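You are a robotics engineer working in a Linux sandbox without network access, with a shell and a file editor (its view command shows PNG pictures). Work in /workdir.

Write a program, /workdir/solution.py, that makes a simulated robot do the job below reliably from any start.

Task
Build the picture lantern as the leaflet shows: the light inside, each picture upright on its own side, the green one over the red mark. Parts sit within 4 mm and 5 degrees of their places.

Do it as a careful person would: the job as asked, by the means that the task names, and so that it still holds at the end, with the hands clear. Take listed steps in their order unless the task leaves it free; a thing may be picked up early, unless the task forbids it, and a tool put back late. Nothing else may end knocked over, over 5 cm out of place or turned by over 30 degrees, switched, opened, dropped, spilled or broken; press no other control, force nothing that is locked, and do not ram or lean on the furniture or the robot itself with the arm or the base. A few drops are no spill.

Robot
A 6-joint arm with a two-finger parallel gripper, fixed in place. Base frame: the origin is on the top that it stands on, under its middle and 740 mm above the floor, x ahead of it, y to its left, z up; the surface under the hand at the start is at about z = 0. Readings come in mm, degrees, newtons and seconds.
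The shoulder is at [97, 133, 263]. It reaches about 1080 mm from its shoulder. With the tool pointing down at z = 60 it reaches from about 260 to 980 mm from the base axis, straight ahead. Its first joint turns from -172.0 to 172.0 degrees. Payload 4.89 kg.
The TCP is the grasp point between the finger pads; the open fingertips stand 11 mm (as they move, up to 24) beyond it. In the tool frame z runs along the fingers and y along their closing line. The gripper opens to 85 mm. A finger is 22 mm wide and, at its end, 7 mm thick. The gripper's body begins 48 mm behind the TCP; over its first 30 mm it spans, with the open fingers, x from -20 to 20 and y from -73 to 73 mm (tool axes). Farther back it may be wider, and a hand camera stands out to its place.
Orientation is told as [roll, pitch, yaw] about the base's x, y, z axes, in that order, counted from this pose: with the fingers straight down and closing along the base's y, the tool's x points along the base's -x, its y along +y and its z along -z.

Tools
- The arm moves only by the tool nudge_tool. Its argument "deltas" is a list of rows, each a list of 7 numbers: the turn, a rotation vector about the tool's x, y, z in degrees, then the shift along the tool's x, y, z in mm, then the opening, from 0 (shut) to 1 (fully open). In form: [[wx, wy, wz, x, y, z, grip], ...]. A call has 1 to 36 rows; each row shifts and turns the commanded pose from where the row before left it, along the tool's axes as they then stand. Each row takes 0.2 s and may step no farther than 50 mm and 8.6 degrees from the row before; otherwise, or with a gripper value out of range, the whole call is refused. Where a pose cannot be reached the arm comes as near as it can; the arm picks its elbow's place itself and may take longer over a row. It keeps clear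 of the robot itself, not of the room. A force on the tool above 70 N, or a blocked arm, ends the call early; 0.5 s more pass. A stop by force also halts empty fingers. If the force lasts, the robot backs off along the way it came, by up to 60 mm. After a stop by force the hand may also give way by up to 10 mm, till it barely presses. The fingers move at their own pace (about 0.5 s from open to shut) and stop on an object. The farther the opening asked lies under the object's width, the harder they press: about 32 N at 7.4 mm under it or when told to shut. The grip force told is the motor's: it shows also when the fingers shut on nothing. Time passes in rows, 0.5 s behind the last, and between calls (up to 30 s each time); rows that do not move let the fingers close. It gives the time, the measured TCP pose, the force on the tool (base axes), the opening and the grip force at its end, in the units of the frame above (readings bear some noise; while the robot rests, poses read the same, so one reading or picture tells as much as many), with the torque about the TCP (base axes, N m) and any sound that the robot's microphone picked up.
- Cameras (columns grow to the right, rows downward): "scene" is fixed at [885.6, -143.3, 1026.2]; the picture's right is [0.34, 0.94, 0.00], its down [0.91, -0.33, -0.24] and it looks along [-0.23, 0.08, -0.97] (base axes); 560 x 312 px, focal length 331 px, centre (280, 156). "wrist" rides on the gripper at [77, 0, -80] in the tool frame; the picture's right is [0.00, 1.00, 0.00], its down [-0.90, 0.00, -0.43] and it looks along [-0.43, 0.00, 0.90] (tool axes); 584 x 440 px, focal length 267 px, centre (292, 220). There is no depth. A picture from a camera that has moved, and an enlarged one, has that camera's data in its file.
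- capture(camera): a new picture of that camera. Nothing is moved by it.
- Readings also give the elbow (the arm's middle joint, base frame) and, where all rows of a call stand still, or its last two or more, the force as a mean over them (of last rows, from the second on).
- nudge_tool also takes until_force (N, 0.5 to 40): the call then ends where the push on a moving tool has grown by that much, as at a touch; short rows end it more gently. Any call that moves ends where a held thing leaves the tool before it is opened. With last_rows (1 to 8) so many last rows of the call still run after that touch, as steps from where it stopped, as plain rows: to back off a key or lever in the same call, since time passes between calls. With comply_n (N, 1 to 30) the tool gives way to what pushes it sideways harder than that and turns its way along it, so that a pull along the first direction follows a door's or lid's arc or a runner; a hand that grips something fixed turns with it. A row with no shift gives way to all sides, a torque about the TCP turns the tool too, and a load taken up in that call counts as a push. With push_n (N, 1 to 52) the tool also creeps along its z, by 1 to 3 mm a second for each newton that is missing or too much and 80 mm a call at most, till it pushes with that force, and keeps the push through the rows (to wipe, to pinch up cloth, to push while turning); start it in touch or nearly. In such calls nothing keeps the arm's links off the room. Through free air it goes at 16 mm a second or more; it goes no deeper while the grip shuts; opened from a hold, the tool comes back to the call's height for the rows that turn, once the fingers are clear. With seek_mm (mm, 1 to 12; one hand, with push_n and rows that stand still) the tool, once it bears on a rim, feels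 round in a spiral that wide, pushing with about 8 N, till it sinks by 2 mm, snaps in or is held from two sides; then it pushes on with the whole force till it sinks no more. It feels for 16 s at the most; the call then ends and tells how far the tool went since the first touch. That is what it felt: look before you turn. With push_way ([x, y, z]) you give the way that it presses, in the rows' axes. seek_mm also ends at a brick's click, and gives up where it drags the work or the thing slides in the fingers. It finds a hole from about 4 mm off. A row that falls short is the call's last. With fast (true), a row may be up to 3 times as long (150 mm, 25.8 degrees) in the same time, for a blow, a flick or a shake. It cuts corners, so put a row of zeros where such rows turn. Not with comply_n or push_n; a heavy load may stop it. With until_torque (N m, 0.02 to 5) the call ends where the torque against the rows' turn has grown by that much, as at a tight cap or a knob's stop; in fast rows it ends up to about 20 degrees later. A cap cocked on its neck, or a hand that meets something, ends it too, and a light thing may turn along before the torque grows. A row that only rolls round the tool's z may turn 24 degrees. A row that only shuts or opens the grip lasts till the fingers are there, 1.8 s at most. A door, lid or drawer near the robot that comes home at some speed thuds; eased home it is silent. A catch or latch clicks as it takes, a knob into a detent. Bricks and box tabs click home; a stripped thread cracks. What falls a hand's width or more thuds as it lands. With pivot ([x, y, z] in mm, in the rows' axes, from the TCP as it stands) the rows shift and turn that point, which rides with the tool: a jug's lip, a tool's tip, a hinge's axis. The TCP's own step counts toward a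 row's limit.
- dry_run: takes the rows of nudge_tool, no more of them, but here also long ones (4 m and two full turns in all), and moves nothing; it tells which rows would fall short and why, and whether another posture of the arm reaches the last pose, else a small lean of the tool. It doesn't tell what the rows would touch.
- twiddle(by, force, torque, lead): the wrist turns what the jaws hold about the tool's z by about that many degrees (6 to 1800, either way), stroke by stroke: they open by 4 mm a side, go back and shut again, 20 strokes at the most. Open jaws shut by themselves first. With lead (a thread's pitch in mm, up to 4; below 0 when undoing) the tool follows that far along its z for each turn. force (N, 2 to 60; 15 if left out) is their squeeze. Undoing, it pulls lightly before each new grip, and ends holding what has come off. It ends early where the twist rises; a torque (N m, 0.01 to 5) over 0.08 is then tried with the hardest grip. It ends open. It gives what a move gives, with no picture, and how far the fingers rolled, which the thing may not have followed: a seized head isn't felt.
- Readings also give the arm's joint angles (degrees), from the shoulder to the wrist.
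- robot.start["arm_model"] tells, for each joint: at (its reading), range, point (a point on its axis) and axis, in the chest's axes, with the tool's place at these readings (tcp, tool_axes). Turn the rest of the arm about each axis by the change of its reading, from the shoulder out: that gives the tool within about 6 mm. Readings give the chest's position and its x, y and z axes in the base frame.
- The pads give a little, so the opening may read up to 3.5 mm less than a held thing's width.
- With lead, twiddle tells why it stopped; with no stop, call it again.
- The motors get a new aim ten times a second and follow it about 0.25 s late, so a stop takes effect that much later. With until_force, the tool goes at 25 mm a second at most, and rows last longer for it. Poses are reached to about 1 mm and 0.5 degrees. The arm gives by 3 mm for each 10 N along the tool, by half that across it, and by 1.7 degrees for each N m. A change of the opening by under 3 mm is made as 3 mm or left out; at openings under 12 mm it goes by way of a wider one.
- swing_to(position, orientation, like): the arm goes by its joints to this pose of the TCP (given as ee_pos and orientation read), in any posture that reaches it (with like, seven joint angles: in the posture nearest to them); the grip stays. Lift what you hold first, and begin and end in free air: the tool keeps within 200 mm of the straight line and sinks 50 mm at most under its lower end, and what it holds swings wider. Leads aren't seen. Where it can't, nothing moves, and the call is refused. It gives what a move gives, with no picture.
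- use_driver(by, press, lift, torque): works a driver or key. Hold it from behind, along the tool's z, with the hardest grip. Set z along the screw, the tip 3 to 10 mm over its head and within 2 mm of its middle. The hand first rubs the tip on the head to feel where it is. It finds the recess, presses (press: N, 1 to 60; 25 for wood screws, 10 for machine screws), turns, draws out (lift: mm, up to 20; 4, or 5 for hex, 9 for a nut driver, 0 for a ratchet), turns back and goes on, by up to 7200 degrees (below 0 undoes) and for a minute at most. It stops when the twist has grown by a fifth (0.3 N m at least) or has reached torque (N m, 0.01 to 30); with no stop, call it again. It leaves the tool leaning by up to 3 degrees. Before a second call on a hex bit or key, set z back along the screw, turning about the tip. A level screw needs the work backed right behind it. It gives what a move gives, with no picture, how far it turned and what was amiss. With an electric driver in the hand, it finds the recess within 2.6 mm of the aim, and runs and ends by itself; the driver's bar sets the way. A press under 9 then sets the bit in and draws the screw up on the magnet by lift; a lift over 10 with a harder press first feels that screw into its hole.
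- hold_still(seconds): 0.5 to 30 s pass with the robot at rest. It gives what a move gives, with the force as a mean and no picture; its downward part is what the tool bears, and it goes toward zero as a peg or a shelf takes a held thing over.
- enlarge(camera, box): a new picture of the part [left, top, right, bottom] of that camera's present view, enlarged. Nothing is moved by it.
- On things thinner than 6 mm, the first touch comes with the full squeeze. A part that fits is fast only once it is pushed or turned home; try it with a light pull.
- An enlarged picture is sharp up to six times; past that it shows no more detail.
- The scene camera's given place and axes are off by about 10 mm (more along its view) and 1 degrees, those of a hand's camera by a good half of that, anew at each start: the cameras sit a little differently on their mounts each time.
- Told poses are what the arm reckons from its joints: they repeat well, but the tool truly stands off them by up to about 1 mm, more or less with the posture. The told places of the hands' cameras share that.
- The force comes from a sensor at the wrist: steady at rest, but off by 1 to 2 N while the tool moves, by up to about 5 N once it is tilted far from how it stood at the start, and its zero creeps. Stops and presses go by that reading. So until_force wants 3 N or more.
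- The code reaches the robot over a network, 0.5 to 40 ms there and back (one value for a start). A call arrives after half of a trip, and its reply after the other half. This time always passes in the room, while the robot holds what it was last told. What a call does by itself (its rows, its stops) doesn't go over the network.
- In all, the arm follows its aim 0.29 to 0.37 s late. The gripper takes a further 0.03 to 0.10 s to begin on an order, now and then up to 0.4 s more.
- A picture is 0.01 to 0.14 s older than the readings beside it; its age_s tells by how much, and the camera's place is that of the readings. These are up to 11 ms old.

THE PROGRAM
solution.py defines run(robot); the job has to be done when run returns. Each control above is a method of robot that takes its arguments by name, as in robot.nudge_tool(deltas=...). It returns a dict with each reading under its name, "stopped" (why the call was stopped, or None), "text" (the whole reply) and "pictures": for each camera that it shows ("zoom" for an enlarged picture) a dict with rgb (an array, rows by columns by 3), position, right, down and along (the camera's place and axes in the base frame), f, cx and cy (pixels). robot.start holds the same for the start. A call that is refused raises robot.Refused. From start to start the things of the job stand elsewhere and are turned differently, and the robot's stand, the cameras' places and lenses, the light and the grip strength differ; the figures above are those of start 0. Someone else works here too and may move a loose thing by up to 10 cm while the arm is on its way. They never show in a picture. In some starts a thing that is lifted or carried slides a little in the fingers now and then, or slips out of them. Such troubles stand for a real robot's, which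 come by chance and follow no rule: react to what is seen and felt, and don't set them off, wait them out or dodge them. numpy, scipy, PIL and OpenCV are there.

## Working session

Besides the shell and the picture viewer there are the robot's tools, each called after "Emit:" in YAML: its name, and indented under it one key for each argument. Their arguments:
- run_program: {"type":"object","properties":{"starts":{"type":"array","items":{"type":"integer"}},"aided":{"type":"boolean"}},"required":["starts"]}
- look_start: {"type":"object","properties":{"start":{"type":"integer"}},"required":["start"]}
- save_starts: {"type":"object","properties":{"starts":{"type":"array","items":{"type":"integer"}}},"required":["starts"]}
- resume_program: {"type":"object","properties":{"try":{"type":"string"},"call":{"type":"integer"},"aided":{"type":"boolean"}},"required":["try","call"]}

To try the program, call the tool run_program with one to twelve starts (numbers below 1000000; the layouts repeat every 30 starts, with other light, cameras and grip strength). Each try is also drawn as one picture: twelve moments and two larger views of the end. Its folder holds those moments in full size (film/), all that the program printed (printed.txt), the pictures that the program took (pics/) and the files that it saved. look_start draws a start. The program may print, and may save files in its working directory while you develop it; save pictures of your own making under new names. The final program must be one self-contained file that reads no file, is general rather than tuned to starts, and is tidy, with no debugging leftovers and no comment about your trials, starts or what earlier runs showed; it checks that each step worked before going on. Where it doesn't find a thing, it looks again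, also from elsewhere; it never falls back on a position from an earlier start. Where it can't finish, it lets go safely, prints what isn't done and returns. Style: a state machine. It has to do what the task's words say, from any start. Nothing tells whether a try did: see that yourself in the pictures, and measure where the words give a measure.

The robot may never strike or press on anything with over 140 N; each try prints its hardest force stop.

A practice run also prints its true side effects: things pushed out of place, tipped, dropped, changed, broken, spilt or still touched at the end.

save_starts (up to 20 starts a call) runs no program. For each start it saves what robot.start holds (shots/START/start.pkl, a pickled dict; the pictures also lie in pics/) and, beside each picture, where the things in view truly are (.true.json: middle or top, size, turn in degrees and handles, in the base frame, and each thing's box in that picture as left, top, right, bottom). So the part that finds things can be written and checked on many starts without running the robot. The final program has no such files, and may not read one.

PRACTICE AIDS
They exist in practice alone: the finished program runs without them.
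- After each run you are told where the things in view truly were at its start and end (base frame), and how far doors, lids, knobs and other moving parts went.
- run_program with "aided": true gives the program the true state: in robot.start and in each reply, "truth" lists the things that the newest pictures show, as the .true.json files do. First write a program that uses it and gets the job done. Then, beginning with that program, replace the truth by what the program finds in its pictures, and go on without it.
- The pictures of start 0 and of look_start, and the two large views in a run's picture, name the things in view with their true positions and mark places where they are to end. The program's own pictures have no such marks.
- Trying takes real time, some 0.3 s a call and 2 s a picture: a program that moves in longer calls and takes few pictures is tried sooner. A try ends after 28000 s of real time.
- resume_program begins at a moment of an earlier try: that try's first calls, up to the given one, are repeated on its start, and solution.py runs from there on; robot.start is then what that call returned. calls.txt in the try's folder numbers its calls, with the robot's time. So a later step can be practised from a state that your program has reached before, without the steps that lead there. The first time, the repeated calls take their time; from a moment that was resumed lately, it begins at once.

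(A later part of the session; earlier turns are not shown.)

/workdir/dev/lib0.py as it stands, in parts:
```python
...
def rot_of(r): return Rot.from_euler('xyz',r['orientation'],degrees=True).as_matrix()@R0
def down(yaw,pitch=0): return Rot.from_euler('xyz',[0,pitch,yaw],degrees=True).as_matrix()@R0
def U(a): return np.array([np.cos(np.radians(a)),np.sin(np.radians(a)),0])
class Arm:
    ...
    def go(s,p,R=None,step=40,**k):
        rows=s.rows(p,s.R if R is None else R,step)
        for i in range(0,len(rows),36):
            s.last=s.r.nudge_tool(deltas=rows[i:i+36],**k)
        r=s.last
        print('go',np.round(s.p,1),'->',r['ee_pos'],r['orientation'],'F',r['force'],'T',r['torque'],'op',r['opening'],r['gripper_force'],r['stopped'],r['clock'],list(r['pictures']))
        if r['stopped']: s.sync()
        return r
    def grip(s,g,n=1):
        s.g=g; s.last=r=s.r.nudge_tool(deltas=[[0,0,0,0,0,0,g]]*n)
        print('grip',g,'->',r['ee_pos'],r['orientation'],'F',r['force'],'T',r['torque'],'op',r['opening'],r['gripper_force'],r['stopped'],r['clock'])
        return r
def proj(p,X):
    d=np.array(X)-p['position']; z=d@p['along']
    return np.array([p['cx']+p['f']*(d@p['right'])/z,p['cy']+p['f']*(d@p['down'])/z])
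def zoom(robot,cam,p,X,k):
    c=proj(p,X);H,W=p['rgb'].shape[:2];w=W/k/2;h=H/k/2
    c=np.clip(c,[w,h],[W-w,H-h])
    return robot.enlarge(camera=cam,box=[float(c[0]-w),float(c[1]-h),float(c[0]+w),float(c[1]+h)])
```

View /workdir/dev/m.png

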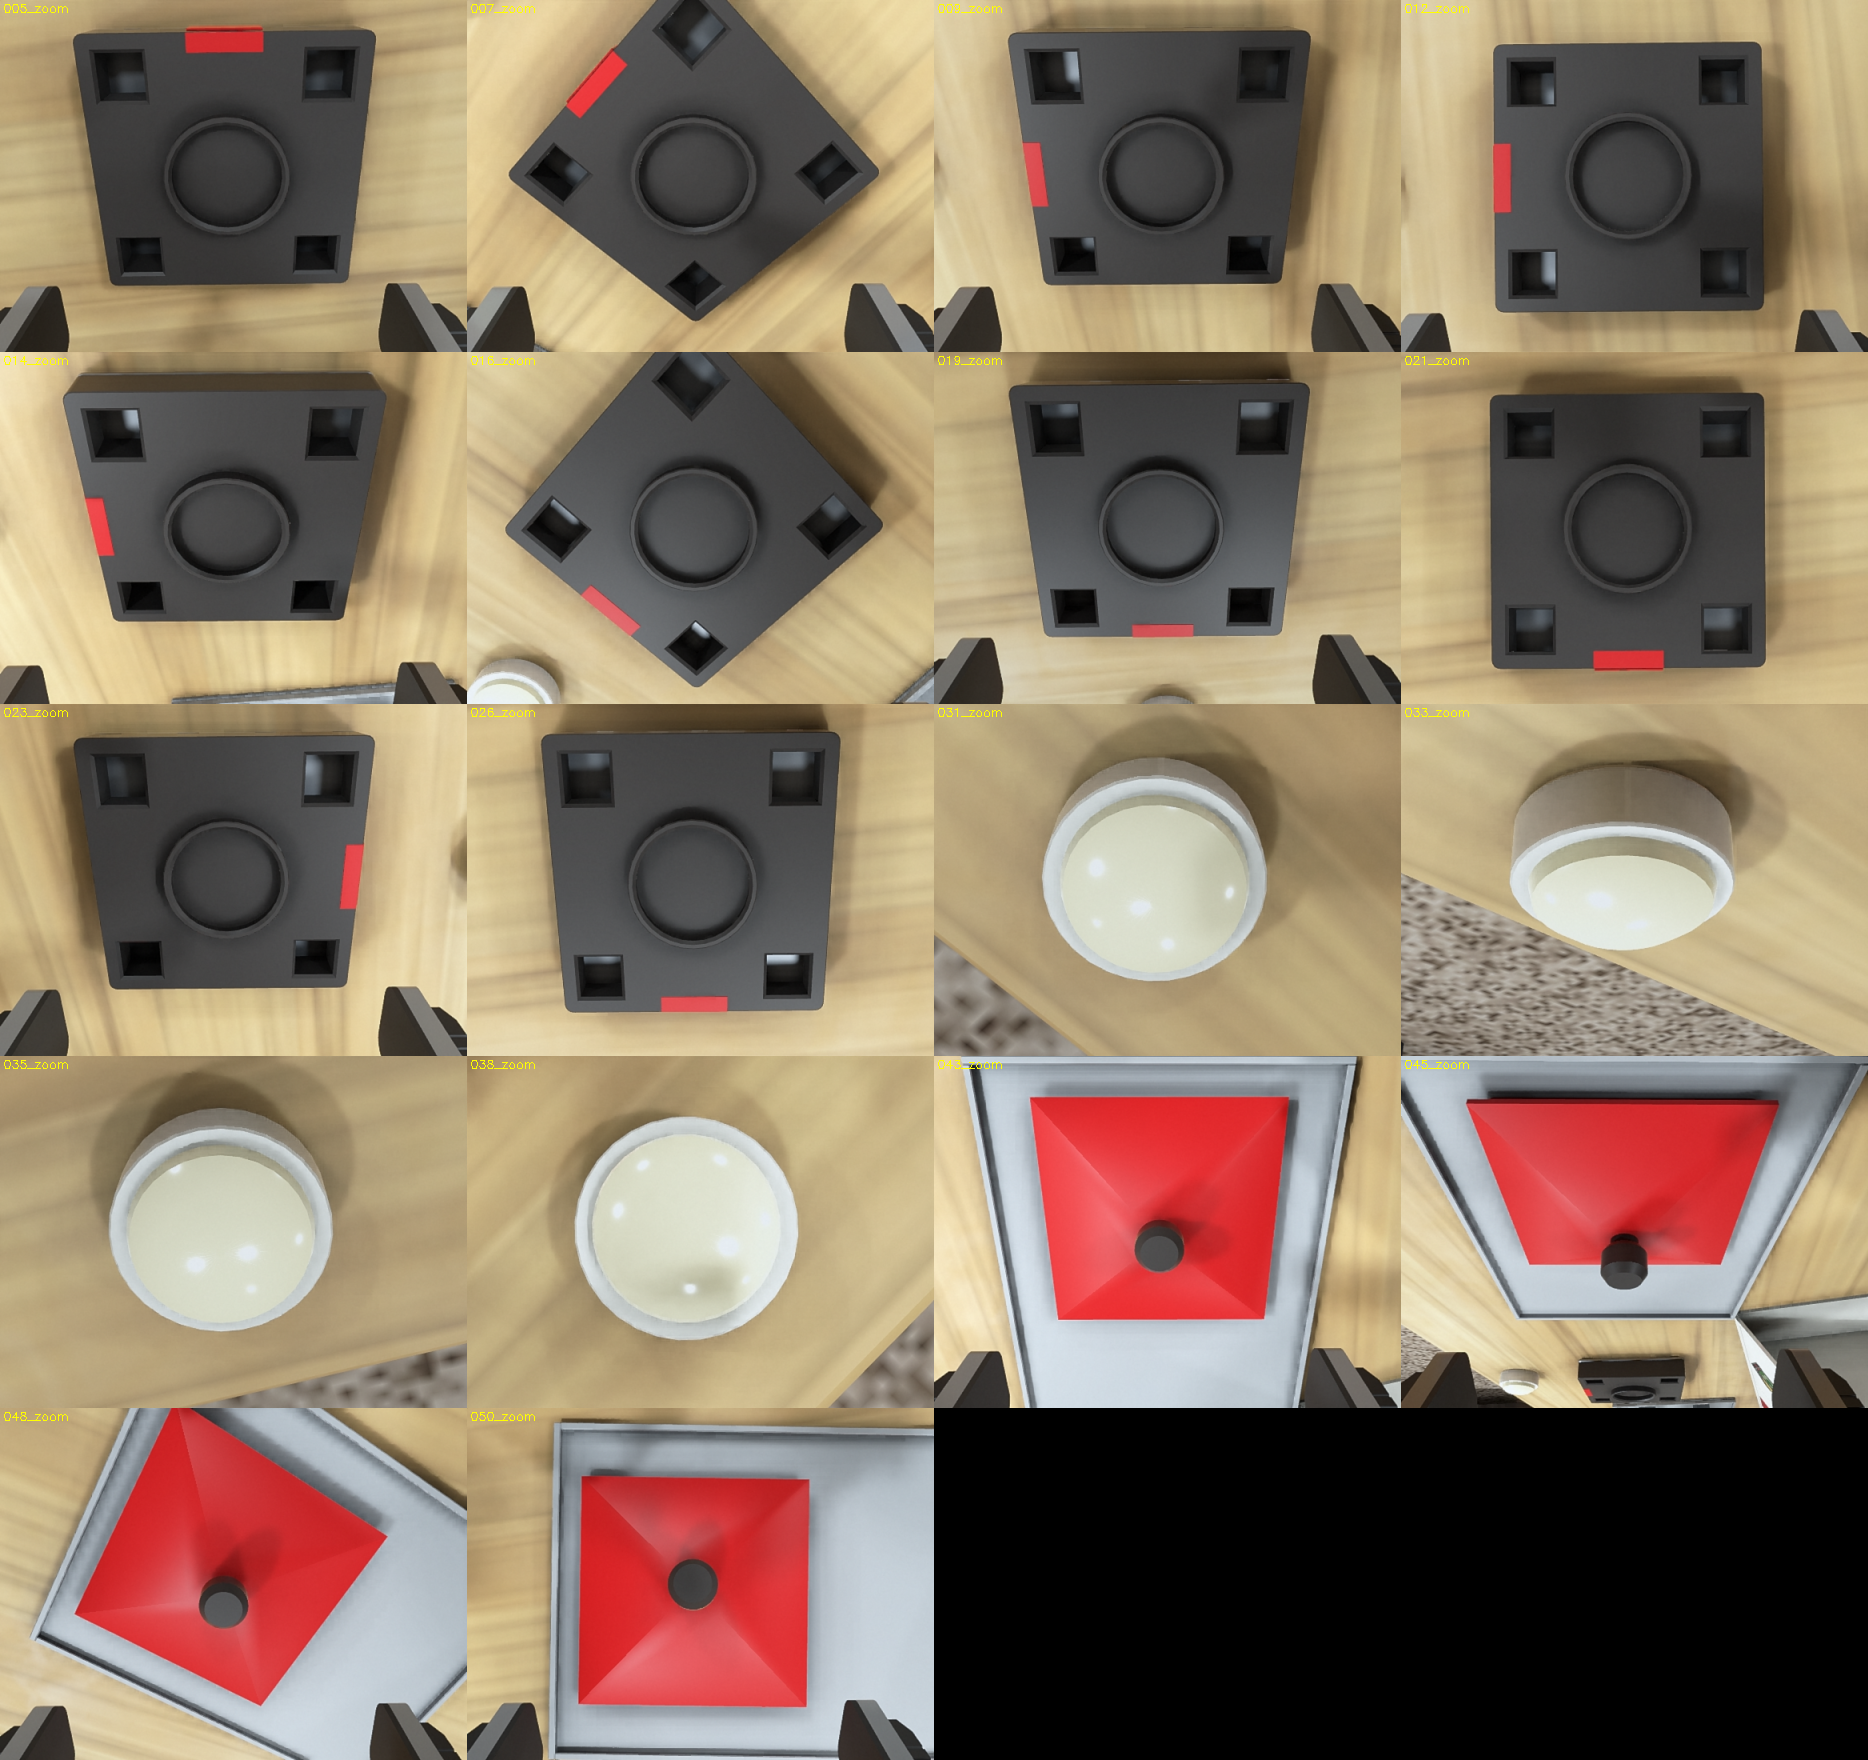

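View /workdir/runs/006_start0/film.png

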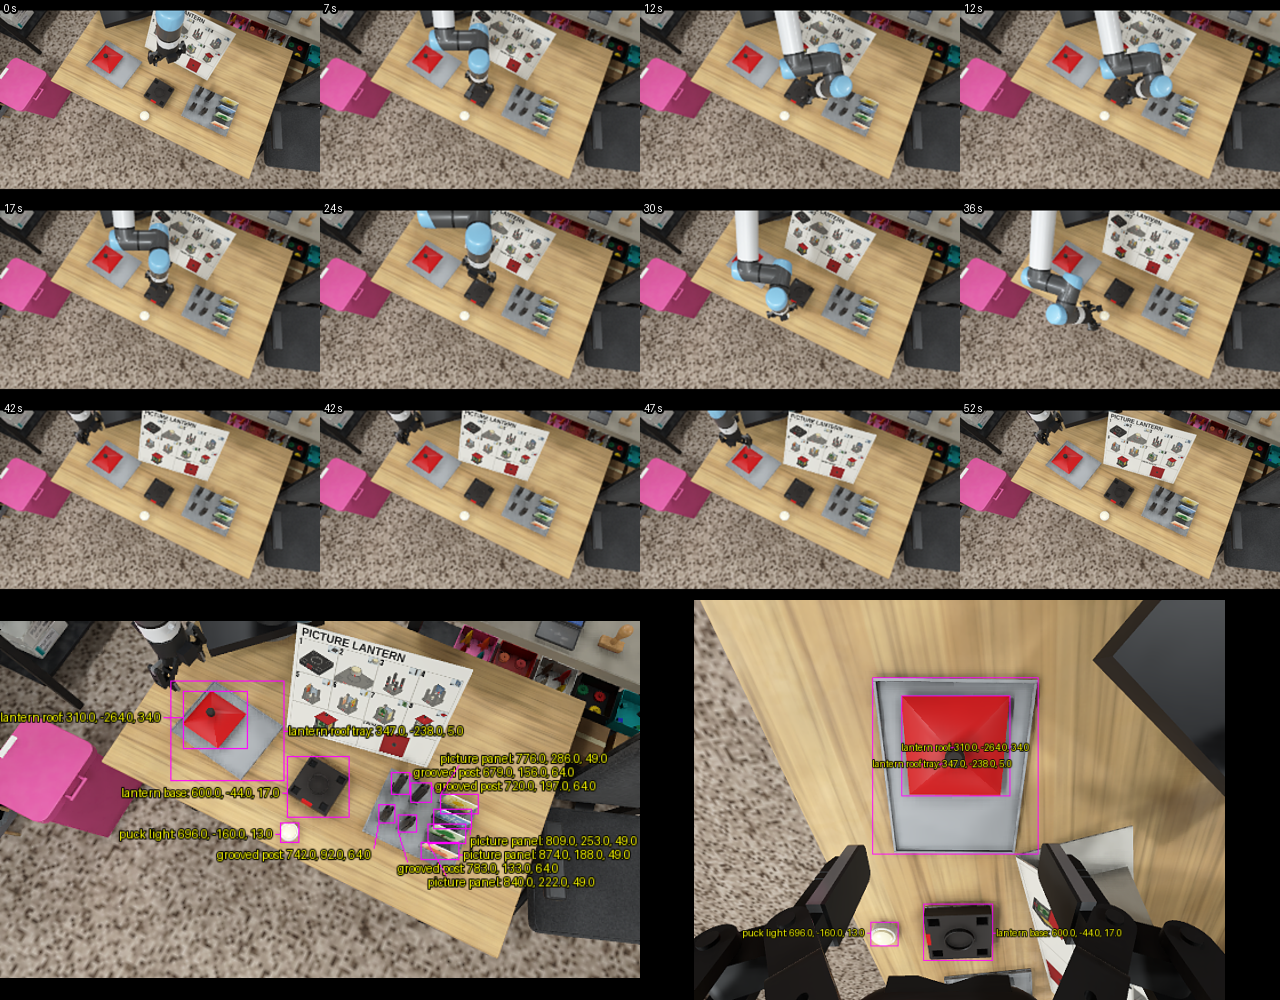

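```bash
cd /workdir; cat > dev/vis0.py <<'E'
import numpy as np, cv2, pickle
from scipy.spatial.transform import Rotation as Rot
from scipy.optimize import least_squares
from scipy.ndimage import map_coordinates, gaussian_filter1d
def Rz(a):
    c,s=np.cos(np.radians(a)),np.sin(np.radians(a)); return np.array([[c,-s,0],[s,c,0],[0,0,1]])
class View:
    def __init__(s,p):
        s.rgb=p['rgb']; s.C=np.array(p['position'],float)
        M=np.array([p['right'],p['down'],p['along']],float).T; u,_,vt=np.linalg.svd(M); s.M=u@vt
        s.f=p['f']; s.c=np.array([p['cx'],p['cy']])-0.5
    def pose(s,k):
        return s.C+s.M@k[:3], s.M@Rot.from_rotvec(np.radians(k[3:6])).as_matrix()
    def proj(s,X,k):
        C,M=s.pose(k); d=(X-C)@M
        return s.c+s.f*d[...,:2]/d[...,2:]
    def ortho(s,k,O,ex,ey,w,h,res):
        gx,gy=np.meshgrid(np.arange(-w,w+1e-6,res),np.arange(-h,h+1e-6,res))
        uv=s.proj(O+gx[...,None]*ex+gy[...,None]*ey,k).astype(np.float32)
        return cv2.remap(s.rgb,uv[...,0],uv[...,1],cv2.INTER_CUBIC)
def edges(v,k,img,X,T,L,sign=0):
    p=v.proj(X,k); t=v.proj(X+T*0.5,k)-p; t/=np.linalg.norm(t,axis=1)[:,None]; n=np.c_[t[:,1],-t[:,0]]
    s=np.arange(-L,L+.01,.5)
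    P=p[:,None,None]+n[:,None,None]*s[None,:,None,None]+t[:,None,None]*np.arange(-2,3)[None,None,:,None]
    pr=map_coordinates(img,[P[...,1],P[...,0]],order=1,mode='nearest').mean(2)
    g=gaussian_filter1d(pr,1.5,axis=1,order=1,mode='nearest')*2
    g=np.abs(g) if sign==0 else g*sign
    i=np.clip(g.argmax(1),1,len(s)-2); r=np.arange(len(p)); a,b,c=g[r,i-1],g[r,i],g[r,i+1]
    off=s[i]+.25*(a-c)/np.minimum(a-2*b+c,-1e-9)
    H,W=img.shape; ok=(p[:,0]>3)&(p[:,0]<W-4)&(p[:,1]>3)&(p[:,1]<H-4)&(abs(off)<L)
    return p+n*off[:,None],n,np.where(ok,b,0)
def square(h,z,m,n,c=(0,0)):
    t=np.linspace(-m,m,n); X=[];T=[]
    for a in (0,90,180,270):
        X.append(np.c_[np.full(n,h),t,np.full(n,z)]@Rz(a).T); T.append(np.tile(Rz(a)[:,1],(n,1)))
    return np.vstack(X)+[c[0],c[1],0],np.vstack(T)
E
cat > dev/cal0.py <<'E'
import sys; sys.path.insert(0,'dev')
from vis0 import *
log=pickle.load(open('runs/006_start0/log.pkl','rb'))
V=[View(l['pic']) for l in log if l['name']=='base']
x=np.r_[np.zeros(6),600,-44,28,39,63]
def model(x):
    X,T=square(x[10],0,55,24); return X@Rz(x[9]).T+x[6:9],T@Rz(x[9]).T
for L in (25,12,6,3,3):
    obs=[]
    for v in V:
        X,T=model(x); g=np.log(v.rgb.astype(float).max(2)+20)
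        q,n,s=edges(v,x[:6],g,X,T,L)
        C,_=v.pose(x[:6]); out=np.cross(T,[0,0,1]); hid=((C-X)*out).sum(1)<-3
        X0,_=square(63,0,55,24); red=(abs(X0[:,0])<21)&(X0[:,1]<-60)
        obs.append((q,n,(s>0.05)&hid&~red))
    def res(x):
        X,_=model(x)
        return np.concatenate([((v.proj(X,x[:6])-q)*n).sum(1)[ok] for v,(q,n,ok) in zip(V,obs)]+[x[:3]/10,x[3:6]/1,[(x[10]-63)*.1]])
    r=least_squares(res,x,loss='soft_l1',f_scale=.5); x=r.x
    print(np.round(x,2),np.median(abs(r.fun)))
X,_=model(x)
for v,(q,n,ok) in zip(V,obs):
    e=((v.proj(X,x[:6])-q)*n).sum(1); print([round(float(np.median(e[i*24:i*24+24][ok[i*24:i*24+24]])),2) if ok[i*24:i*24+24].sum()>3 else None for i in range(4)])
np.save('dev/k0.npy',x)
R=Rz(x[9]); ims=[v.ortho(x[:6],x[6:9],R[:,0],-R[:,1],70,70,.125) for v in V]
m=np.median(ims,0); m=np.clip(m*2.2,0,255).astype(np.uint8)
for t in range(-70,71,10):
    i=int((t+70)/.125); cv2.line(m,(i,0),(i,15),(0,0,255)); cv2.line(m,(0,i),(15,i),(0,0,255)); cv2.putText(m,str(t),(i,28),0,.4,(0,0,255))
cv2.imwrite('dev/m.png',m[...,::-1])
g=np.median(ims,0).mean(2)
for y in (-45,45):
    pr=g[int((y+70)/.125)-30:int((y+70)/.125)+30].mean(0); d=gaussian_filter1d(pr,1.5,order=1)
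    print([(round(i*.125-70,2),round(d[i],1)) for i in range(1,len(d)-1) if abs(d[i])>.7 and abs(d[i])>=abs(d[i-1]) and abs(d[i])>abs(d[i+1])])
E
python3 dev/cal0.py
```

```text
[ 3.8000e+00  2.3900e+00 -5.0700e+00  4.8000e-01 -2.3000e-01  8.5000e-01
  5.9936e+02 -4.4330e+01  2.4700e+01  3.8690e+01  6.2950e+01] 0.2083293748464581
[ 4.2300e+00  2.4500e+00 -5.2400e+00  4.9000e-01 -3.4000e-01  1.0300e+00
  5.9937e+02 -4.4380e+01  2.4780e+01  3.8470e+01  6.2990e+01] 0.17485025143426408
[ 4.2400e+00  2.4000e+00 -5.2000e+00  4.9000e-01 -3.4000e-01  1.0200e+00
  5.9937e+02 -4.4390e+01  2.4800e+01  3.8470e+01  6.2980e+01] 0.1716222254346672
[ 4.2400e+00  2.4000e+00 -5.2000e+00  4.9000e-01 -3.4000e-01  1.0200e+00
  5.9937e+02 -4.4390e+01  2.4800e+01  3.8470e+01  6.2980e+01] 0.17122768525551568
[ 4.2400e+00  2.4000e+00 -5.2000e+00  4.9000e-01 -3.4000e-01  1.0200e+00
  5.9937e+02 -4.4390e+01  2.4800e+01  3.8470e+01  6.2980e+01] 0.1711872848672481
[0.2, 0.05, 0.03, None]
[0.07, -0.11, -0.14, 0.19]
[-0.32, -0.44, None, 0.45]
[-0.09, 0.68, -0.08, -0.44]
[-0.13, 0.65, None, -0.26]
[-0.18, -0.14, 0.11, 0.21]
[0.12, None, 0.01, 0.38]
[-0.1, 0.01, -0.06, -0.02]
[None, -0.2, -0.02, -0.22]
[-0.01, None, 0.01, 0.09]
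[(-65.75, np.float64(-0.8)), (-63.62, np.float64(1.7)), (-63.0, np.float64(-16.0)), (-62.25, np.float64(1.7)), (-56.62, np.float64(-3.3)), (-54.88, np.float64(-5.8)), (-49.25, np.float64(1.2)), (-36.12, np.float64(0.7)), (-34.75, np.float64(2.5)), (-33.38, np.float64(5.2)), (33.5, np.float64(-3.3)), (34.75, np.float64(-3.9)), (38.25, np.float64(0.8)), (54.0, np.float64(0.9)), (54.88, np.float64(3.0)), (56.88, np.float64(3.4)), (62.12, np.float64(-1.2)), (63.0, np.float64(14.6)), (63.75, np.float64(-1.7)), (68.75, np.float64(0.9))]
[(-65.25, np.float64(-0.8)), (-63.62, np.float64(1.1)), (-63.0, np.float64(-16.5)), (-62.38, np.float64(2.8)), (-56.62, np.float64(-6.6)), (-54.88, np.float64(-6.7)), (-50.62, np.float64(1.1)), (-34.75, np.float64(3.9)), (-33.38, np.float64(7.9)), (33.5, np.float64(-7.0)), (34.75, np.float64(-6.7)), (35.62, np.float64(0.8)), (53.62, np.float64(0.7)), (54.88, np.float64(4.6)), (56.75, np.float64(5.6)), (62.12, np.float64(-2.0)), (63.0, np.float64(13.5)), (63.88, np.float64(-1.1))]
```

View /workdir/dev/m.png

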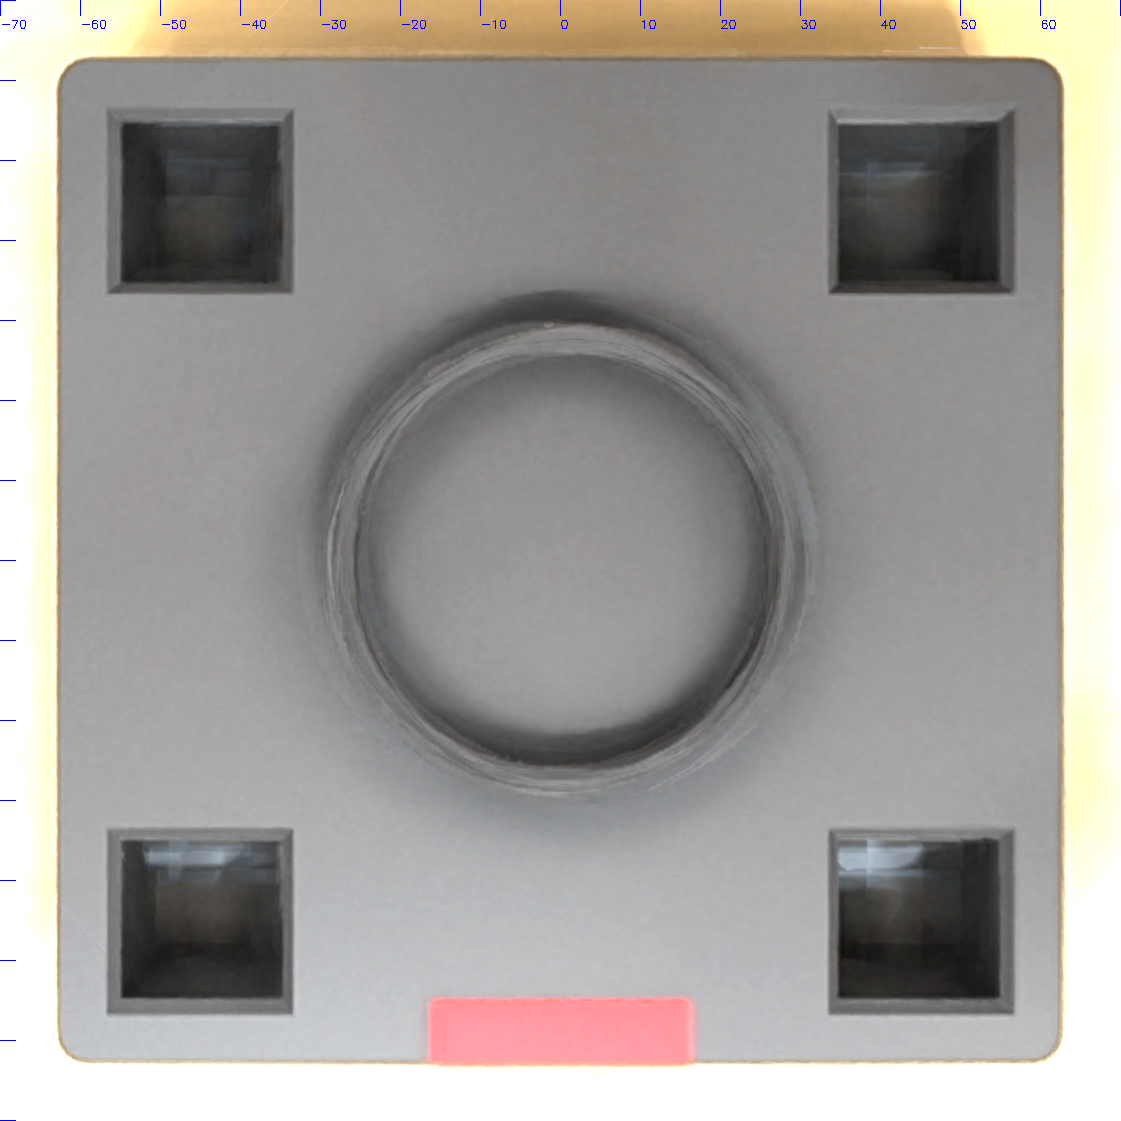

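```bash
cd /workdir; cat dev/lib0.py > solution.py; cat >> solution.py <<'E'
def Rz(a):
    c,s=np.cos(np.radians(a)),np.sin(np.radians(a)); return np.array([[c,-s,0],[s,c,0],[0,0,1]])
def run(robot):
    tr=robot.start['truth']
    T=lambda n:[t for t in tr if t['name']==n]
    a=Arm(robot); log=[]
    def shot(name,Xt=None,k=1):
        if k==1: r=robot.capture(camera='wrist'); p=r['pictures']['wrist']
        else:
            p0=dict(position=np.array([77,0,-80.]),right=[0,1,0],down=[-.902,0,-.431],along=[-.431,0,.902],f=266.9,cx=292,cy=220,rgb=np.zeros((440,584)))
            r=zoom(robot,'wrist',p0,Xt,k); p=r['pictures']['zoom']
        log.append(dict(name=name,pic=p,ee=a.last['ee_pos'],ori=a.last['orientation'],truth=r['truth']))
        print(name,[(t['name'],t['centre'],t.get('yaw'),t.get('tilt')) for t in r['truth'] if t['name'] in(name,'lantern base')])
    def fine(p,R):
        a.go(p,R)
        for i in range(2):
            e=np.array(p)-a.last['ee_pos']; dR=R@rot_of(a.last).T
            if np.linalg.norm(e[:2])<.25: break
            a.go(a.p+e,dR@a.R)
    Z=np.array([0,0,1.])
    a.go([a.p[0],a.p[1],350])
    B=np.array([599.4,-44.4,0]); by=38.5; RB=Rz(by)
    P=np.array(T('puck light')[0]['centre']); P[2]=0
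    a.go(P+Z*350,down(by)); a.go(P+Z*80); a.go(P+Z*31); a.grip(0); shot('puck light')
    a.go(P+Z*110); print(robot.hold_still(seconds=1)['text']); fine(B+Z*110,down(by)); shot('puck light'); a.go(B+Z*70); a.go(a.p-Z*20,step=2,until_force=5)
    a.grip(.85); a.go(B+Z*170); shot('puck light',[0,0,140],2)
    posts=T('grooved post')
    for t,(sx,sy) in zip(posts,((1,1),(-1,1),(1,-1),(-1,-1))):
        P=np.array(t['centre']);P[2]=0
        a.g=.5; a.go(P+Z*200,down(45)); fine(P+Z*170,down(45)); a.go(a.p-Z*60); a.grip(0); a.go(a.p+Z*30,step=5); a.go(P+Z*260); print(robot.hold_still(seconds=1)['force']);
        S=B+RB@[45*sx,45*sy,0]
        a.go(S+Z*260,down(by)); fine(S+Z*145,down(by)); shot('grooved post'); shot('grooved post',[0,0,90],3)
        a.go(a.p-Z*18,step=3,until_force=8); a.go(a.p-Z*30,step=3,until_force=15)
        a.grip(.5); a.go(S+Z*200); shot('grooved post')
    pans=sorted(T('picture panel'),key=lambda t:t['centre'][0])
    for t,(sx,sy,dy) in zip([pans[1],pans[3],pans[0],pans[2]],((0,1,0),(-1,0,-90),(1,0,90),(0,-1,0))):
        P=np.array(t['centre']);P[2]=0
        a.g=.3; a.go(P+Z*200,down(45)); fine(P+Z*150,down(45)); a.go(a.p-Z*66); a.grip(0); a.go(a.p+Z*30,step=5); a.go(P+Z*260); print(robot.hold_still(seconds=1)['force']);
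        S=B+RB@[45*sx,45*sy,0]
        a.go(S+Z*260,down(by+dy)); fine(S+Z*220,down(by+dy)); shot('picture panel'); shot('picture panel',[30,0,60],3)
        a.go(a.p-Z*30,step=3,until_force=6); a.go(a.p-Z*90,step=4,until_force=8)
        a.grip(.25); a.go(S+Z*200); shot('picture panel')
    t=T('lantern roof')[0];P=np.array(t['centre']);P[2]=0
    a.g=.7;a.go(P+Z*200,down(t['yaw'])); shot('lantern roof'); a.go(P+Z*68); a.grip(0); a.go(P+Z*230); shot('lantern roof');print(robot.hold_still(seconds=1)['force']);
    a.go(B+Z*230,down(by)); fine(B+Z*210,down(by)); shot('lantern roof'); a.go(a.p-Z*50,step=3,until_force=8); shot('lantern roof'); a.grip(.7); a.go(B+Z*280); shot('lantern roof')
    a.go(B+Z*150-U(by+90)*200,down(by+90,-45)); shot('lantern roof')
    pickle.dump(log,open('log.pkl','wb'))
E
```

```text
(no output)
```

Emit:
run_program:
  starts: [0]
  aided: true

```text
start 0: the program ran to its end; ended at 239 s after 193 calls; force stops 0; side effects: none; picture: runs/007_start0/film.png
truly, at the start (base frame, mm): lantern base middle [600.0, -44.0, 17.0], turned 39.0 degrees; puck light middle [696.0, -160.0, 13.0], turned -117.0 degrees; lantern roof middle [309.0, -262.0, 34.0], turned 37.0 degrees; grooved post middle [679.0, 156.0, 64.0], turned 45.0 degrees; picture panel middle [809.0, 253.0, 49.0], turned 45.0 degrees; grooved post middle [720.0, 197.0, 64.0], turned 45.0 degrees; picture panel middle [874.0, 188.0, 49.0], turned 45.0 degrees; grooved post middle [742.0, 92.0, 64.0], turned 45.0 degrees; picture panel middle [776.0, 286.0, 49.0], turned 45.0 degrees; grooved post middle [783.0, 133.0, 64.0], turned 45.0 degrees; picture panel middle [840.0, 222.0, 49.0], turned 45.0 degrees; leaflet middle [394.0, 178.0, 133.0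], turned 40.0 degrees; lantern panel tray middle [778.0, 191.0, 11.0], turned 45.0 degrees
truly, at the end (base frame, mm): lantern base middle [599.0, -44.0, 17.0], turned 39.0 degrees; puck light middle [749.0, -128.0, 13.0], turned -117.0 degrees; lantern roof middle [599.0, -44.0, 148.0], turned 39.0 degrees; grooved post middle [606.0, 20.0, 66.0], turned 39.0 degrees; picture panel middle [571.0, -9.0, 71.0], turned 39.0 degrees; grooved post middle [536.0, -37.0, 66.0], turned 38.0 degrees; picture panel middle [565.0, -72.0, 71.0], turned -51.0 degrees; grooved post middle [662.0, -50.0, 66.0], turned 39.0 degrees; picture panel middle [635.0, -16.0, 71.0], turned 129.0 degrees; grooved post middle [592.0, -107.0, 66.0], turned 39.0 degrees; picture panel middle [627.0, -80.0, 71.0], turned 39.0 degrees; lantern roof tray middle [346.0, -237.0, 5.0], turned 36.0 degrees; lantern panel tray middle [777.0, 192.0, 11.0], turned 45.0 degrees; leaflet middle [418.0, 131.0, 133.0], turned 53.0 degrees
', [635.0, -16.0, 71.0], 129.0, 0), ('picture panel', [626.0, -80.0, 71.0], 39.0, 0)]
go [ 309. -262.  200.] -> [309.0, -260.8, 200.9] [-0.1, 0.1, 37.1] F [0.1, 0.2, -0.3] T [-0.04, 0.02, 0.02] op 60.0 0.1 None 219.6 []
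lantern roof [('lantern base', [599.0, -44.0, 17.0], 39.0, 0), ('lantern roof', [309.0, -262.0, 34.0], 37.0, 0)]
go [ 309. -262.   68.] -> [308.6, -261.9, 69.5] [0.0, 0.3, 37.1] F [0.1, 0.4, 0.4] T [-0.06, 0.01, 0.02] op 60.0 0.0 None 220.9 []
grip 0 -> [308.7, -262.1, 69.6] [-0.1, 0.3, 37.1] F [0.2, 0.9, 1.8] T [-0.09, -0.07, 0.06] op 24.0 31.8 None 221.9
go [ 309. -262.  230.] -> [309.3, -260.7, 231.4] [0.0, 0.4, 37.1] F [-0.2, 0.0, -2.0] T [-0.04, 0.01, 0.0] op 24.0 31.4 None 223.5 []
lantern roof [('lantern base', [599.0, -44.0, 17.0], 39.0, 0), ('lantern roof', [309.0, -261.0, 196.0], 37.0, 0)]
[0.3, 0.0, -1.7]
go [599.4 -44.4 230. ] -> [600.2, -43.9, 229.9] [-0.2, 0.4, 38.5] F [-0.6, 0.0, -1.2] T [-0.02, -0.08, 0.0] op 24.0 32.3 None 227.8 []
go [599.4 -44.4 210. ] -> [600.7, -44.1, 209.8] [-0.3, 0.4, 38.5] F [-0.3, -0.7, -0.7] T [0.09, -0.05, 0.01] op 24.0 31.8 None 228.6 []
go [598.1 -44.7 210.2] -> [599.2, -44.8, 209.7] [0.0, 0.0, 38.5] F [0.2, -0.1, -1.1] T [0.0, 0.03, 0.0] op 24.0 31.7 None 229.4 []
go [598.3 -44.3 210.5] -> [599.3, -44.7, 210.3] [0.0, 0.0, 38.5] F [-0.1, -0.1, -1.2] T [0.01, -0.02, 0.02] op 24.0 31.9 None 230.2 []
lantern roof [('lantern base', [599.0, -44.0, 17.0], 39.0, 0), ('lantern roof', [599.0, -45.0, 175.0], 38.0, 0)]
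go [598.3 -44.3 160.5] -> [599.4, -44.9, 183.6] [-0.1, 0.1, 38.5] F [0.1, 0.6, 0.9] T [-0.13, 0.06, 0.03] op 24.0 31.4 stopped in row 12: the force on the tool changed by as much as was asked; the commanded pose now lies on the row's line, as far along as the tool got 233.1 []
lantern roof [('lantern base', [599.0, -44.0, 17.0], 39.0, 0), ('lantern roof', [599.0, -45.0, 148.0], 38.0, 0)]
grip 0.7 -> [599.4, -44.9, 183.6] [0.2, -0.3, 38.5] F [0.0, -0.1, 0.1] T [0.0, 0.03, 0.01] op 59.5 0.1 None 234.1
go [599.4 -44.4 280. ] -> [598.6, -44.3, 279.5] [0.1, -0.4, 38.5] F [0.0, 0.2, -0.9] T [-0.01, 0.02, -0.01] op 59.5 0.1 None 235.3 []
lantern roof [('lantern base', [599.0, -44.0, 17.0], 39.0, 0), ('lantern roof', [599.0, -44.0, 148.0], 39.0, 0)]
go [ 723.9 -200.9  150. ] -> [723.3, -199.9, 148.6] [-0.2, -45.1, 128.7] F [-0.2, 0.2, -0.7] T [0.05, -0.02, 0.04] op 59.5 0.1 None 238.5 []
lantern roof [('lantern base', [599.0, -44.0, 17.0], 39.0, 0), ('lantern roof', [599.0, -44.0, 148.0], 39.0, 0)]
```

```bash
cd /workdir; cut -c1-190 runs/007_start0/printed.txt | sed -e 's/stopped in row/SIR/; s/: the force on the tool changed.*//' | awk 'NR<=48 || /SIR/ || /^\[/ || /^grip 0 /' | head -100
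```

```text
go [565.5  -0.8 350. ] -> [565.3, -1.0, 350.4] [0.0, -0.1, 0.0] F [0.0, -0.1, -0.7] T [0.02, 0.0, 0.0] op 85.2 0.0 None 0.8 []
go [ 696. -160.  350.] -> [696.4, -160.0, 350.1] [-0.1, 0.1, 38.5] F [-0.2, 0.3, -0.3] T [-0.05, -0.03, 0.01] op 85.2 0.0 None 2.8 []
go [ 696. -160.   80.] -> [695.6, -160.1, 79.6] [-0.1, 0.2, 38.5] F [-0.5, 0.1, 0.6] T [-0.02, -0.06, 0.02] op 85.2 0.1 None 4.8 []
go [ 696. -160.   31.] -> [696.1, -160.2, 30.7] [-0.1, 0.2, 38.5] F [0.0, 0.0, 0.6] T [-0.01, 0.01, 0.01] op 85.2 0.0 None 5.8 []
grip 0 -> [696.0, -160.2, 30.6] [-0.1, 0.2, 38.5] F [0.0, 0.1, 0.3] T [-0.01, 0.0, 0.0] op 0.0 24.7 None 7.2
puck light [('lantern base', [600.0, -44.0, 17.0], 39.0, 0), ('puck light', [749.0, -128.0, 13.0], -117.0, 0)]
go [ 696. -160.  110.] -> [696.3, -160.3, 110.9] [-0.2, 0.1, 38.4] F [-0.1, 0.2, -0.7] T [-0.04, -0.01, -0.02] op 0.0 24.9 None 8.2 []
clock: 9.7
ee_pos: [696.1, -160.4, 110.2]
orientation: [-0.1, 0.1, 38.4]
force: [-0.3, 0.1, -0.6]
mean force: [-0.35, 0.05, -0.79]
torque: [-0.01, -0.04, 0.0]
opening: 0.0
gripper_force: 24.5
joint angles: [-25.9, 35.4, 0.0, 95.6, 131.1, 90.2, -64.3]
elbow: [285.2, -101.0, 608.9]
chest position: [-0.0, 0.0, 263.0]
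chest axes: [[1.0, 0.0, 0.0], [0.0, 1.0, 0.0], [0.0, 0.0, 1.0]]
go [599.4 -44.4 110. ] -> [598.6, -44.1, 110.0] [-0.3, 0.1, 38.4] F [-0.3, -0.2, -0.3] T [0.02, -0.06, 0.01] op 0.0 25.0 None 11.1 []
go [600.2 -44.7 110. ] -> [599.9, -44.4, 110.1] [0.1, -0.3, 38.5] F [-0.1, -0.3, -0.2] T [0.03, -0.02, -0.01] op 0.0 25.0 None 11.9 []
go [599.7 -44.7 109.9] -> [600.1, -44.6, 110.2] [0.2, 0.4, 38.4] F [-0.4, 0.3, -0.2] T [-0.05, -0.05, -0.01] op 0.0 24.7 None 12.7 []
puck light [('lantern base', [600.0, -44.0, 17.0], 39.0, 0), ('puck light', [749.0, -128.0, 13.0], -117.0, 0)]
go [599.4 -44.4  70. ] -> [599.6, -44.5, 69.4] [0.3, 0.4, 38.5] F [-0.3, 0.3, 0.7] T [-0.06, -0.04, 0.02] op 0.0 24.8 None 13.5 []
go [599.4 -44.4  50. ] -> [599.5, -44.6, 50.0] [0.2, 0.4, 38.5] F [-0.1, -0.1, 1.5] T [0.02, 0.06, 0.0] op 0.0 24.5 None 16.1 []
grip 0.85 -> [599.5, -44.4, 49.5] [0.2, 0.3, 38.5] F [-0.2, -0.2, -0.2] T [0.01, -0.01, 0.01] op 72.7 0.0 None 17.4
go [599.4 -44.4 170. ] -> [599.2, -44.3, 170.0] [0.1, 0.3, 38.5] F [-0.1, 0.3, -0.7] T [-0.06, -0.01, 0.0] op 72.7 0.1 None 18.6 []
puck light [('lantern base', [598.0, -44.0, 17.0], 39.0, 0), ('puck light', [749.0, -128.0, 13.0], -117.0, 0)]
go [679. 156. 200.] -> [678.6, 155.1, 199.9] [0.1, 0.2, 45.1] F [-0.5, 0.0, -0.4] T [-0.01, -0.04, 0.0] op 42.7 0.2 None 21.3 []
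go [679. 156. 170.] -> [679.2, 156.2, 170.3] [0.0, 0.2, 45.1] F [-0.7, -0.1, 0.2] T [0.01, -0.11, 0.02] op 42.7 0.2 None 22.9 []
go [678.8 155.8 169.7] -> [678.1, 156.3, 169.5] [-0.2, -0.5, 45.1] F [-0.2, -0.2, 0.1] T [0.03, -0.03, 0.03] op 42.7 0.0 None 23.7 []
go [679.7 155.5 170.2] -> [679.3, 155.7, 170.4] [0.0, 0.2, 45.1] F [-0.4, 0.0, -0.2] T [-0.02, -0.04, 0.0] op 42.7 0.2 None 24.5 []
go [679.7 155.5 110.2] -> [679.4, 155.9, 110.3] [0.1, 0.2, 45.1] F [-0.5, 0.1, 0.3] T [0.0, -0.06, 0.01] op 42.7 0.1 None 25.5 []
grip 0 -> [679.3, 155.9, 110.5] [0.0, 0.2, 45.0] F [-0.4, -0.1, 0.7] T [0.02, -0.05, 0.02] op 19.9 31.7 None 26.5
go [679.7 155.5 140.2] -> [679.1, 155.6, 140.7] [0.0, 0.2, 45.0] F [-0.1, 0.3, -0.9] T [-0.05, -0.01, 0.0] op 19.9 31.4 None 28.3 []
go [679. 156. 260.] -> [678.7, 155.9, 259.8] [0.0, 0.2, 45.0] F [0.4, 0.5, -0.9] T [-0.07, 0.06, -0.01] op 19.9 32.1 None 29.5 []
[0.2, 0.2, -0.9]
go [606.6  18.8 260. ] -> [606.4, 18.7, 260.2] [-0.1, 0.1, 38.7] F [0.3, 0.5, -0.6] T [-0.07, 0.07, -0.01] op 19.9 32.1 None 32.4 []
go [606.6  18.8 145. ] -> [606.8, 18.5, 145.2] [-0.2, 0.1, 38.7] F [-0.4, -0.1, -0.3] T [0.01, -0.05, 0.02] op 19.9 31.8 None 33.5 []
go [606.4  19.2 144.8] -> [606.6, 18.6, 145.1] [0.1, -0.3, 38.2] F [-0.1, 0.4, -0.4] T [-0.07, -0.01, 0.03] op 19.9 31.7 None 34.3 []
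grooved post [('lantern base', [598.0, -44.0, 17.0], 39.0, 0), ('grooved post', [607.0, 19.0, 99.0], 38.0, 0), ('grooved post', [720.0, 197.0, 64.0], 45.0, 0), ('grooved post', [742.0, 92.0,
grooved post [('lantern base', [598.0, -44.0, 17.0], 39.0, 0), ('grooved post', [607.0, 19.0, 99.0], 38.0, 0), ('grooved post', [720.0, 197.0, 64.0], 45.0, 0), ('grooved post', [742.0, 92.0,
go [606.4  19.2 126.8] -> [605.8, 19.1, 128.3] [0.4, -0.1, 38.3] F [-2.3, 0.4, 3.5] T [0.11, 0.2, 0.05] op 19.9 31.7 None 36.1 []
go [606.4  19.2  96.8] -> [606.4, 19.5, 112.7] [0.3, -0.1, 38.2] F [-0.3, 0.2, 0.9] T [-0.03, 0.02, 0.03] op 19.9 32.1 SIR 9
grip 0.5 -> [606.4, 19.5, 112.6] [0.3, -0.1, 38.2] F [-0.3, -0.2, 0.3] T [0.0, -0.03, 0.02] op 43.2 0.1 None 39.4
go [606.6  18.8 200. ] -> [606.4, 18.4, 199.9] [0.3, -0.1, 38.2] F [-0.2, -0.5, -0.5] T [0.06, -0.02, -0.01] op 43.2 0.1 None 40.5 []
grooved post [('lantern base', [599.0, -44.0, 17.0], 39.0, 0), ('grooved post', [606.0, 20.0, 66.0], 39.0, 0), ('grooved post', [720.0, 197.0, 64.0], 45.0, 0), ('grooved post', [742.0, 92.0,
go [720. 197. 200.] -> [719.0, 197.2, 199.4] [-0.2, 0.3, 45.1] F [-0.6, -0.2, 0.2] T [0.02, -0.08, 0.01] op 43.2 0.0 None 42.5 []
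grip 0 -> [719.9, 197.3, 110.0] [-0.1, 0.2, 45.1] F [-0.1, 0.1, 2.2] T [-0.04, 0.07, 0.02] op 19.9 32.0 None 46.9
[-0.1, 0.2, -0.7]
go [536.2 -36.9  97.2] -> [536.8, -37.1, 111.9] [0.4, 0.1, 38.7] F [-0.7, 0.0, 2.0] T [0.02, 0.13, 0.03] op 19.9 31.6 SIR 9
grip 0 -> [742.0, 92.6, 110.3] [-0.3, 0.0, 44.6] F [0.0, 0.0, 0.5] T [-0.03, -0.01, 0.02] op 19.9 31.8 None 69.6
[-0.3, 0.3, -0.9]
go [662.4 -52.1  96.2] -> [662.7, -50.9, 111.9] [0.1, -0.1, 38.7] F [-0.4, 0.0, 1.5] T [0.03, 0.1, 0.0] op 19.9 31.3 SIR 9
grip 0 -> [783.0, 133.3, 110.5] [0.0, -0.2, 44.8] F [0.1, 0.4, 0.7] T [-0.09, 0.0, 0.01] op 19.9 32.2 None 92.8
[-0.4, 0.1, -1.1]
go [ 592.3 -106.6   97. ] -> [592.1, -107.1, 112.6] [-0.2, 0.1, 38.7] F [-0.2, 1.1, 1.3] T [0.09, 0.03, 0.01] op 19.9 32.1 SIR 9
grip 0 -> [808.8, 253.3, 83.9] [-0.2, -0.3, 45.1] F [-0.1, -0.2, -0.1] T [0.01, -0.03, 0.02] op 2.9 26.6 None 116.2
[-0.3, 0.3, -0.9]
go [571.6  -9.1 100.2] -> [571.3, -8.7, 105.9] [-0.1, -0.2, 38.4] F [-0.1, 0.4, 1.4] T [0.03, 0.05, 0.03] op 2.9 27.2 SIR 23
grip 0 -> [873.8, 188.1, 84.0] [-0.1, 0.0, 45.3] F [-0.4, 0.3, 0.0] T [-0.03, -0.04, -0.05] op 2.9 26.2 None 143.0
[0.2, 0.1, -0.7]
go [564.2 -72.4 100. ] -> [564.7, -72.3, 105.2] [0.2, 0.0, -51.5] F [0.2, 0.4, 0.8] T [-0.07, 0.04, 0.02] op 2.9 26.7 SIR 23
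grip 0 -> [775.4, 286.8, 83.4] [-0.2, 0.0, 45.0] F [-0.3, -0.1, -0.3] T [-0.01, -0.04, 0.03] op 2.9 26.2 None 169.8
[-0.3, 0.6, -0.8]
go [635.6 -17.   99.7] -> [635.5, -16.4, 105.3] [0.3, 0.0, 128.6] F [-0.1, 0.2, 0.3] T [-0.02, -0.01, 0.0] op 2.9 27.2 SIR 23
grip 0 -> [840.3, 222.7, 83.7] [-0.2, -0.4, 45.3] F [0.1, 0.2, -0.1] T [-0.04, -0.04, 0.01] op 2.9 26.6 None 197.2
[-0.1, -0.1, -1.0]
go [628.5 -79.5 100.1] -> [626.9, -79.7, 105.5] [-0.1, -0.1, 38.6] F [-0.7, 0.3, 0.9] T [0.07, -0.12, 0.03] op 2.9 26.8 SIR 23
grip 0 -> [308.7, -262.1, 69.6] [-0.1, 0.3, 37.1] F [0.2, 0.9, 1.8] T [-0.09, -0.07, 0.06] op 24.0 31.8 None 221.9
[0.3, 0.0, -1.7]
go [598.3 -44.3 160.5] -> [599.4, -44.9, 183.6] [-0.1, 0.1, 38.5] F [0.1, 0.6, 0.9] T [-0.13, 0.06, 0.03] op 24.0 31.4 SIR 12
```

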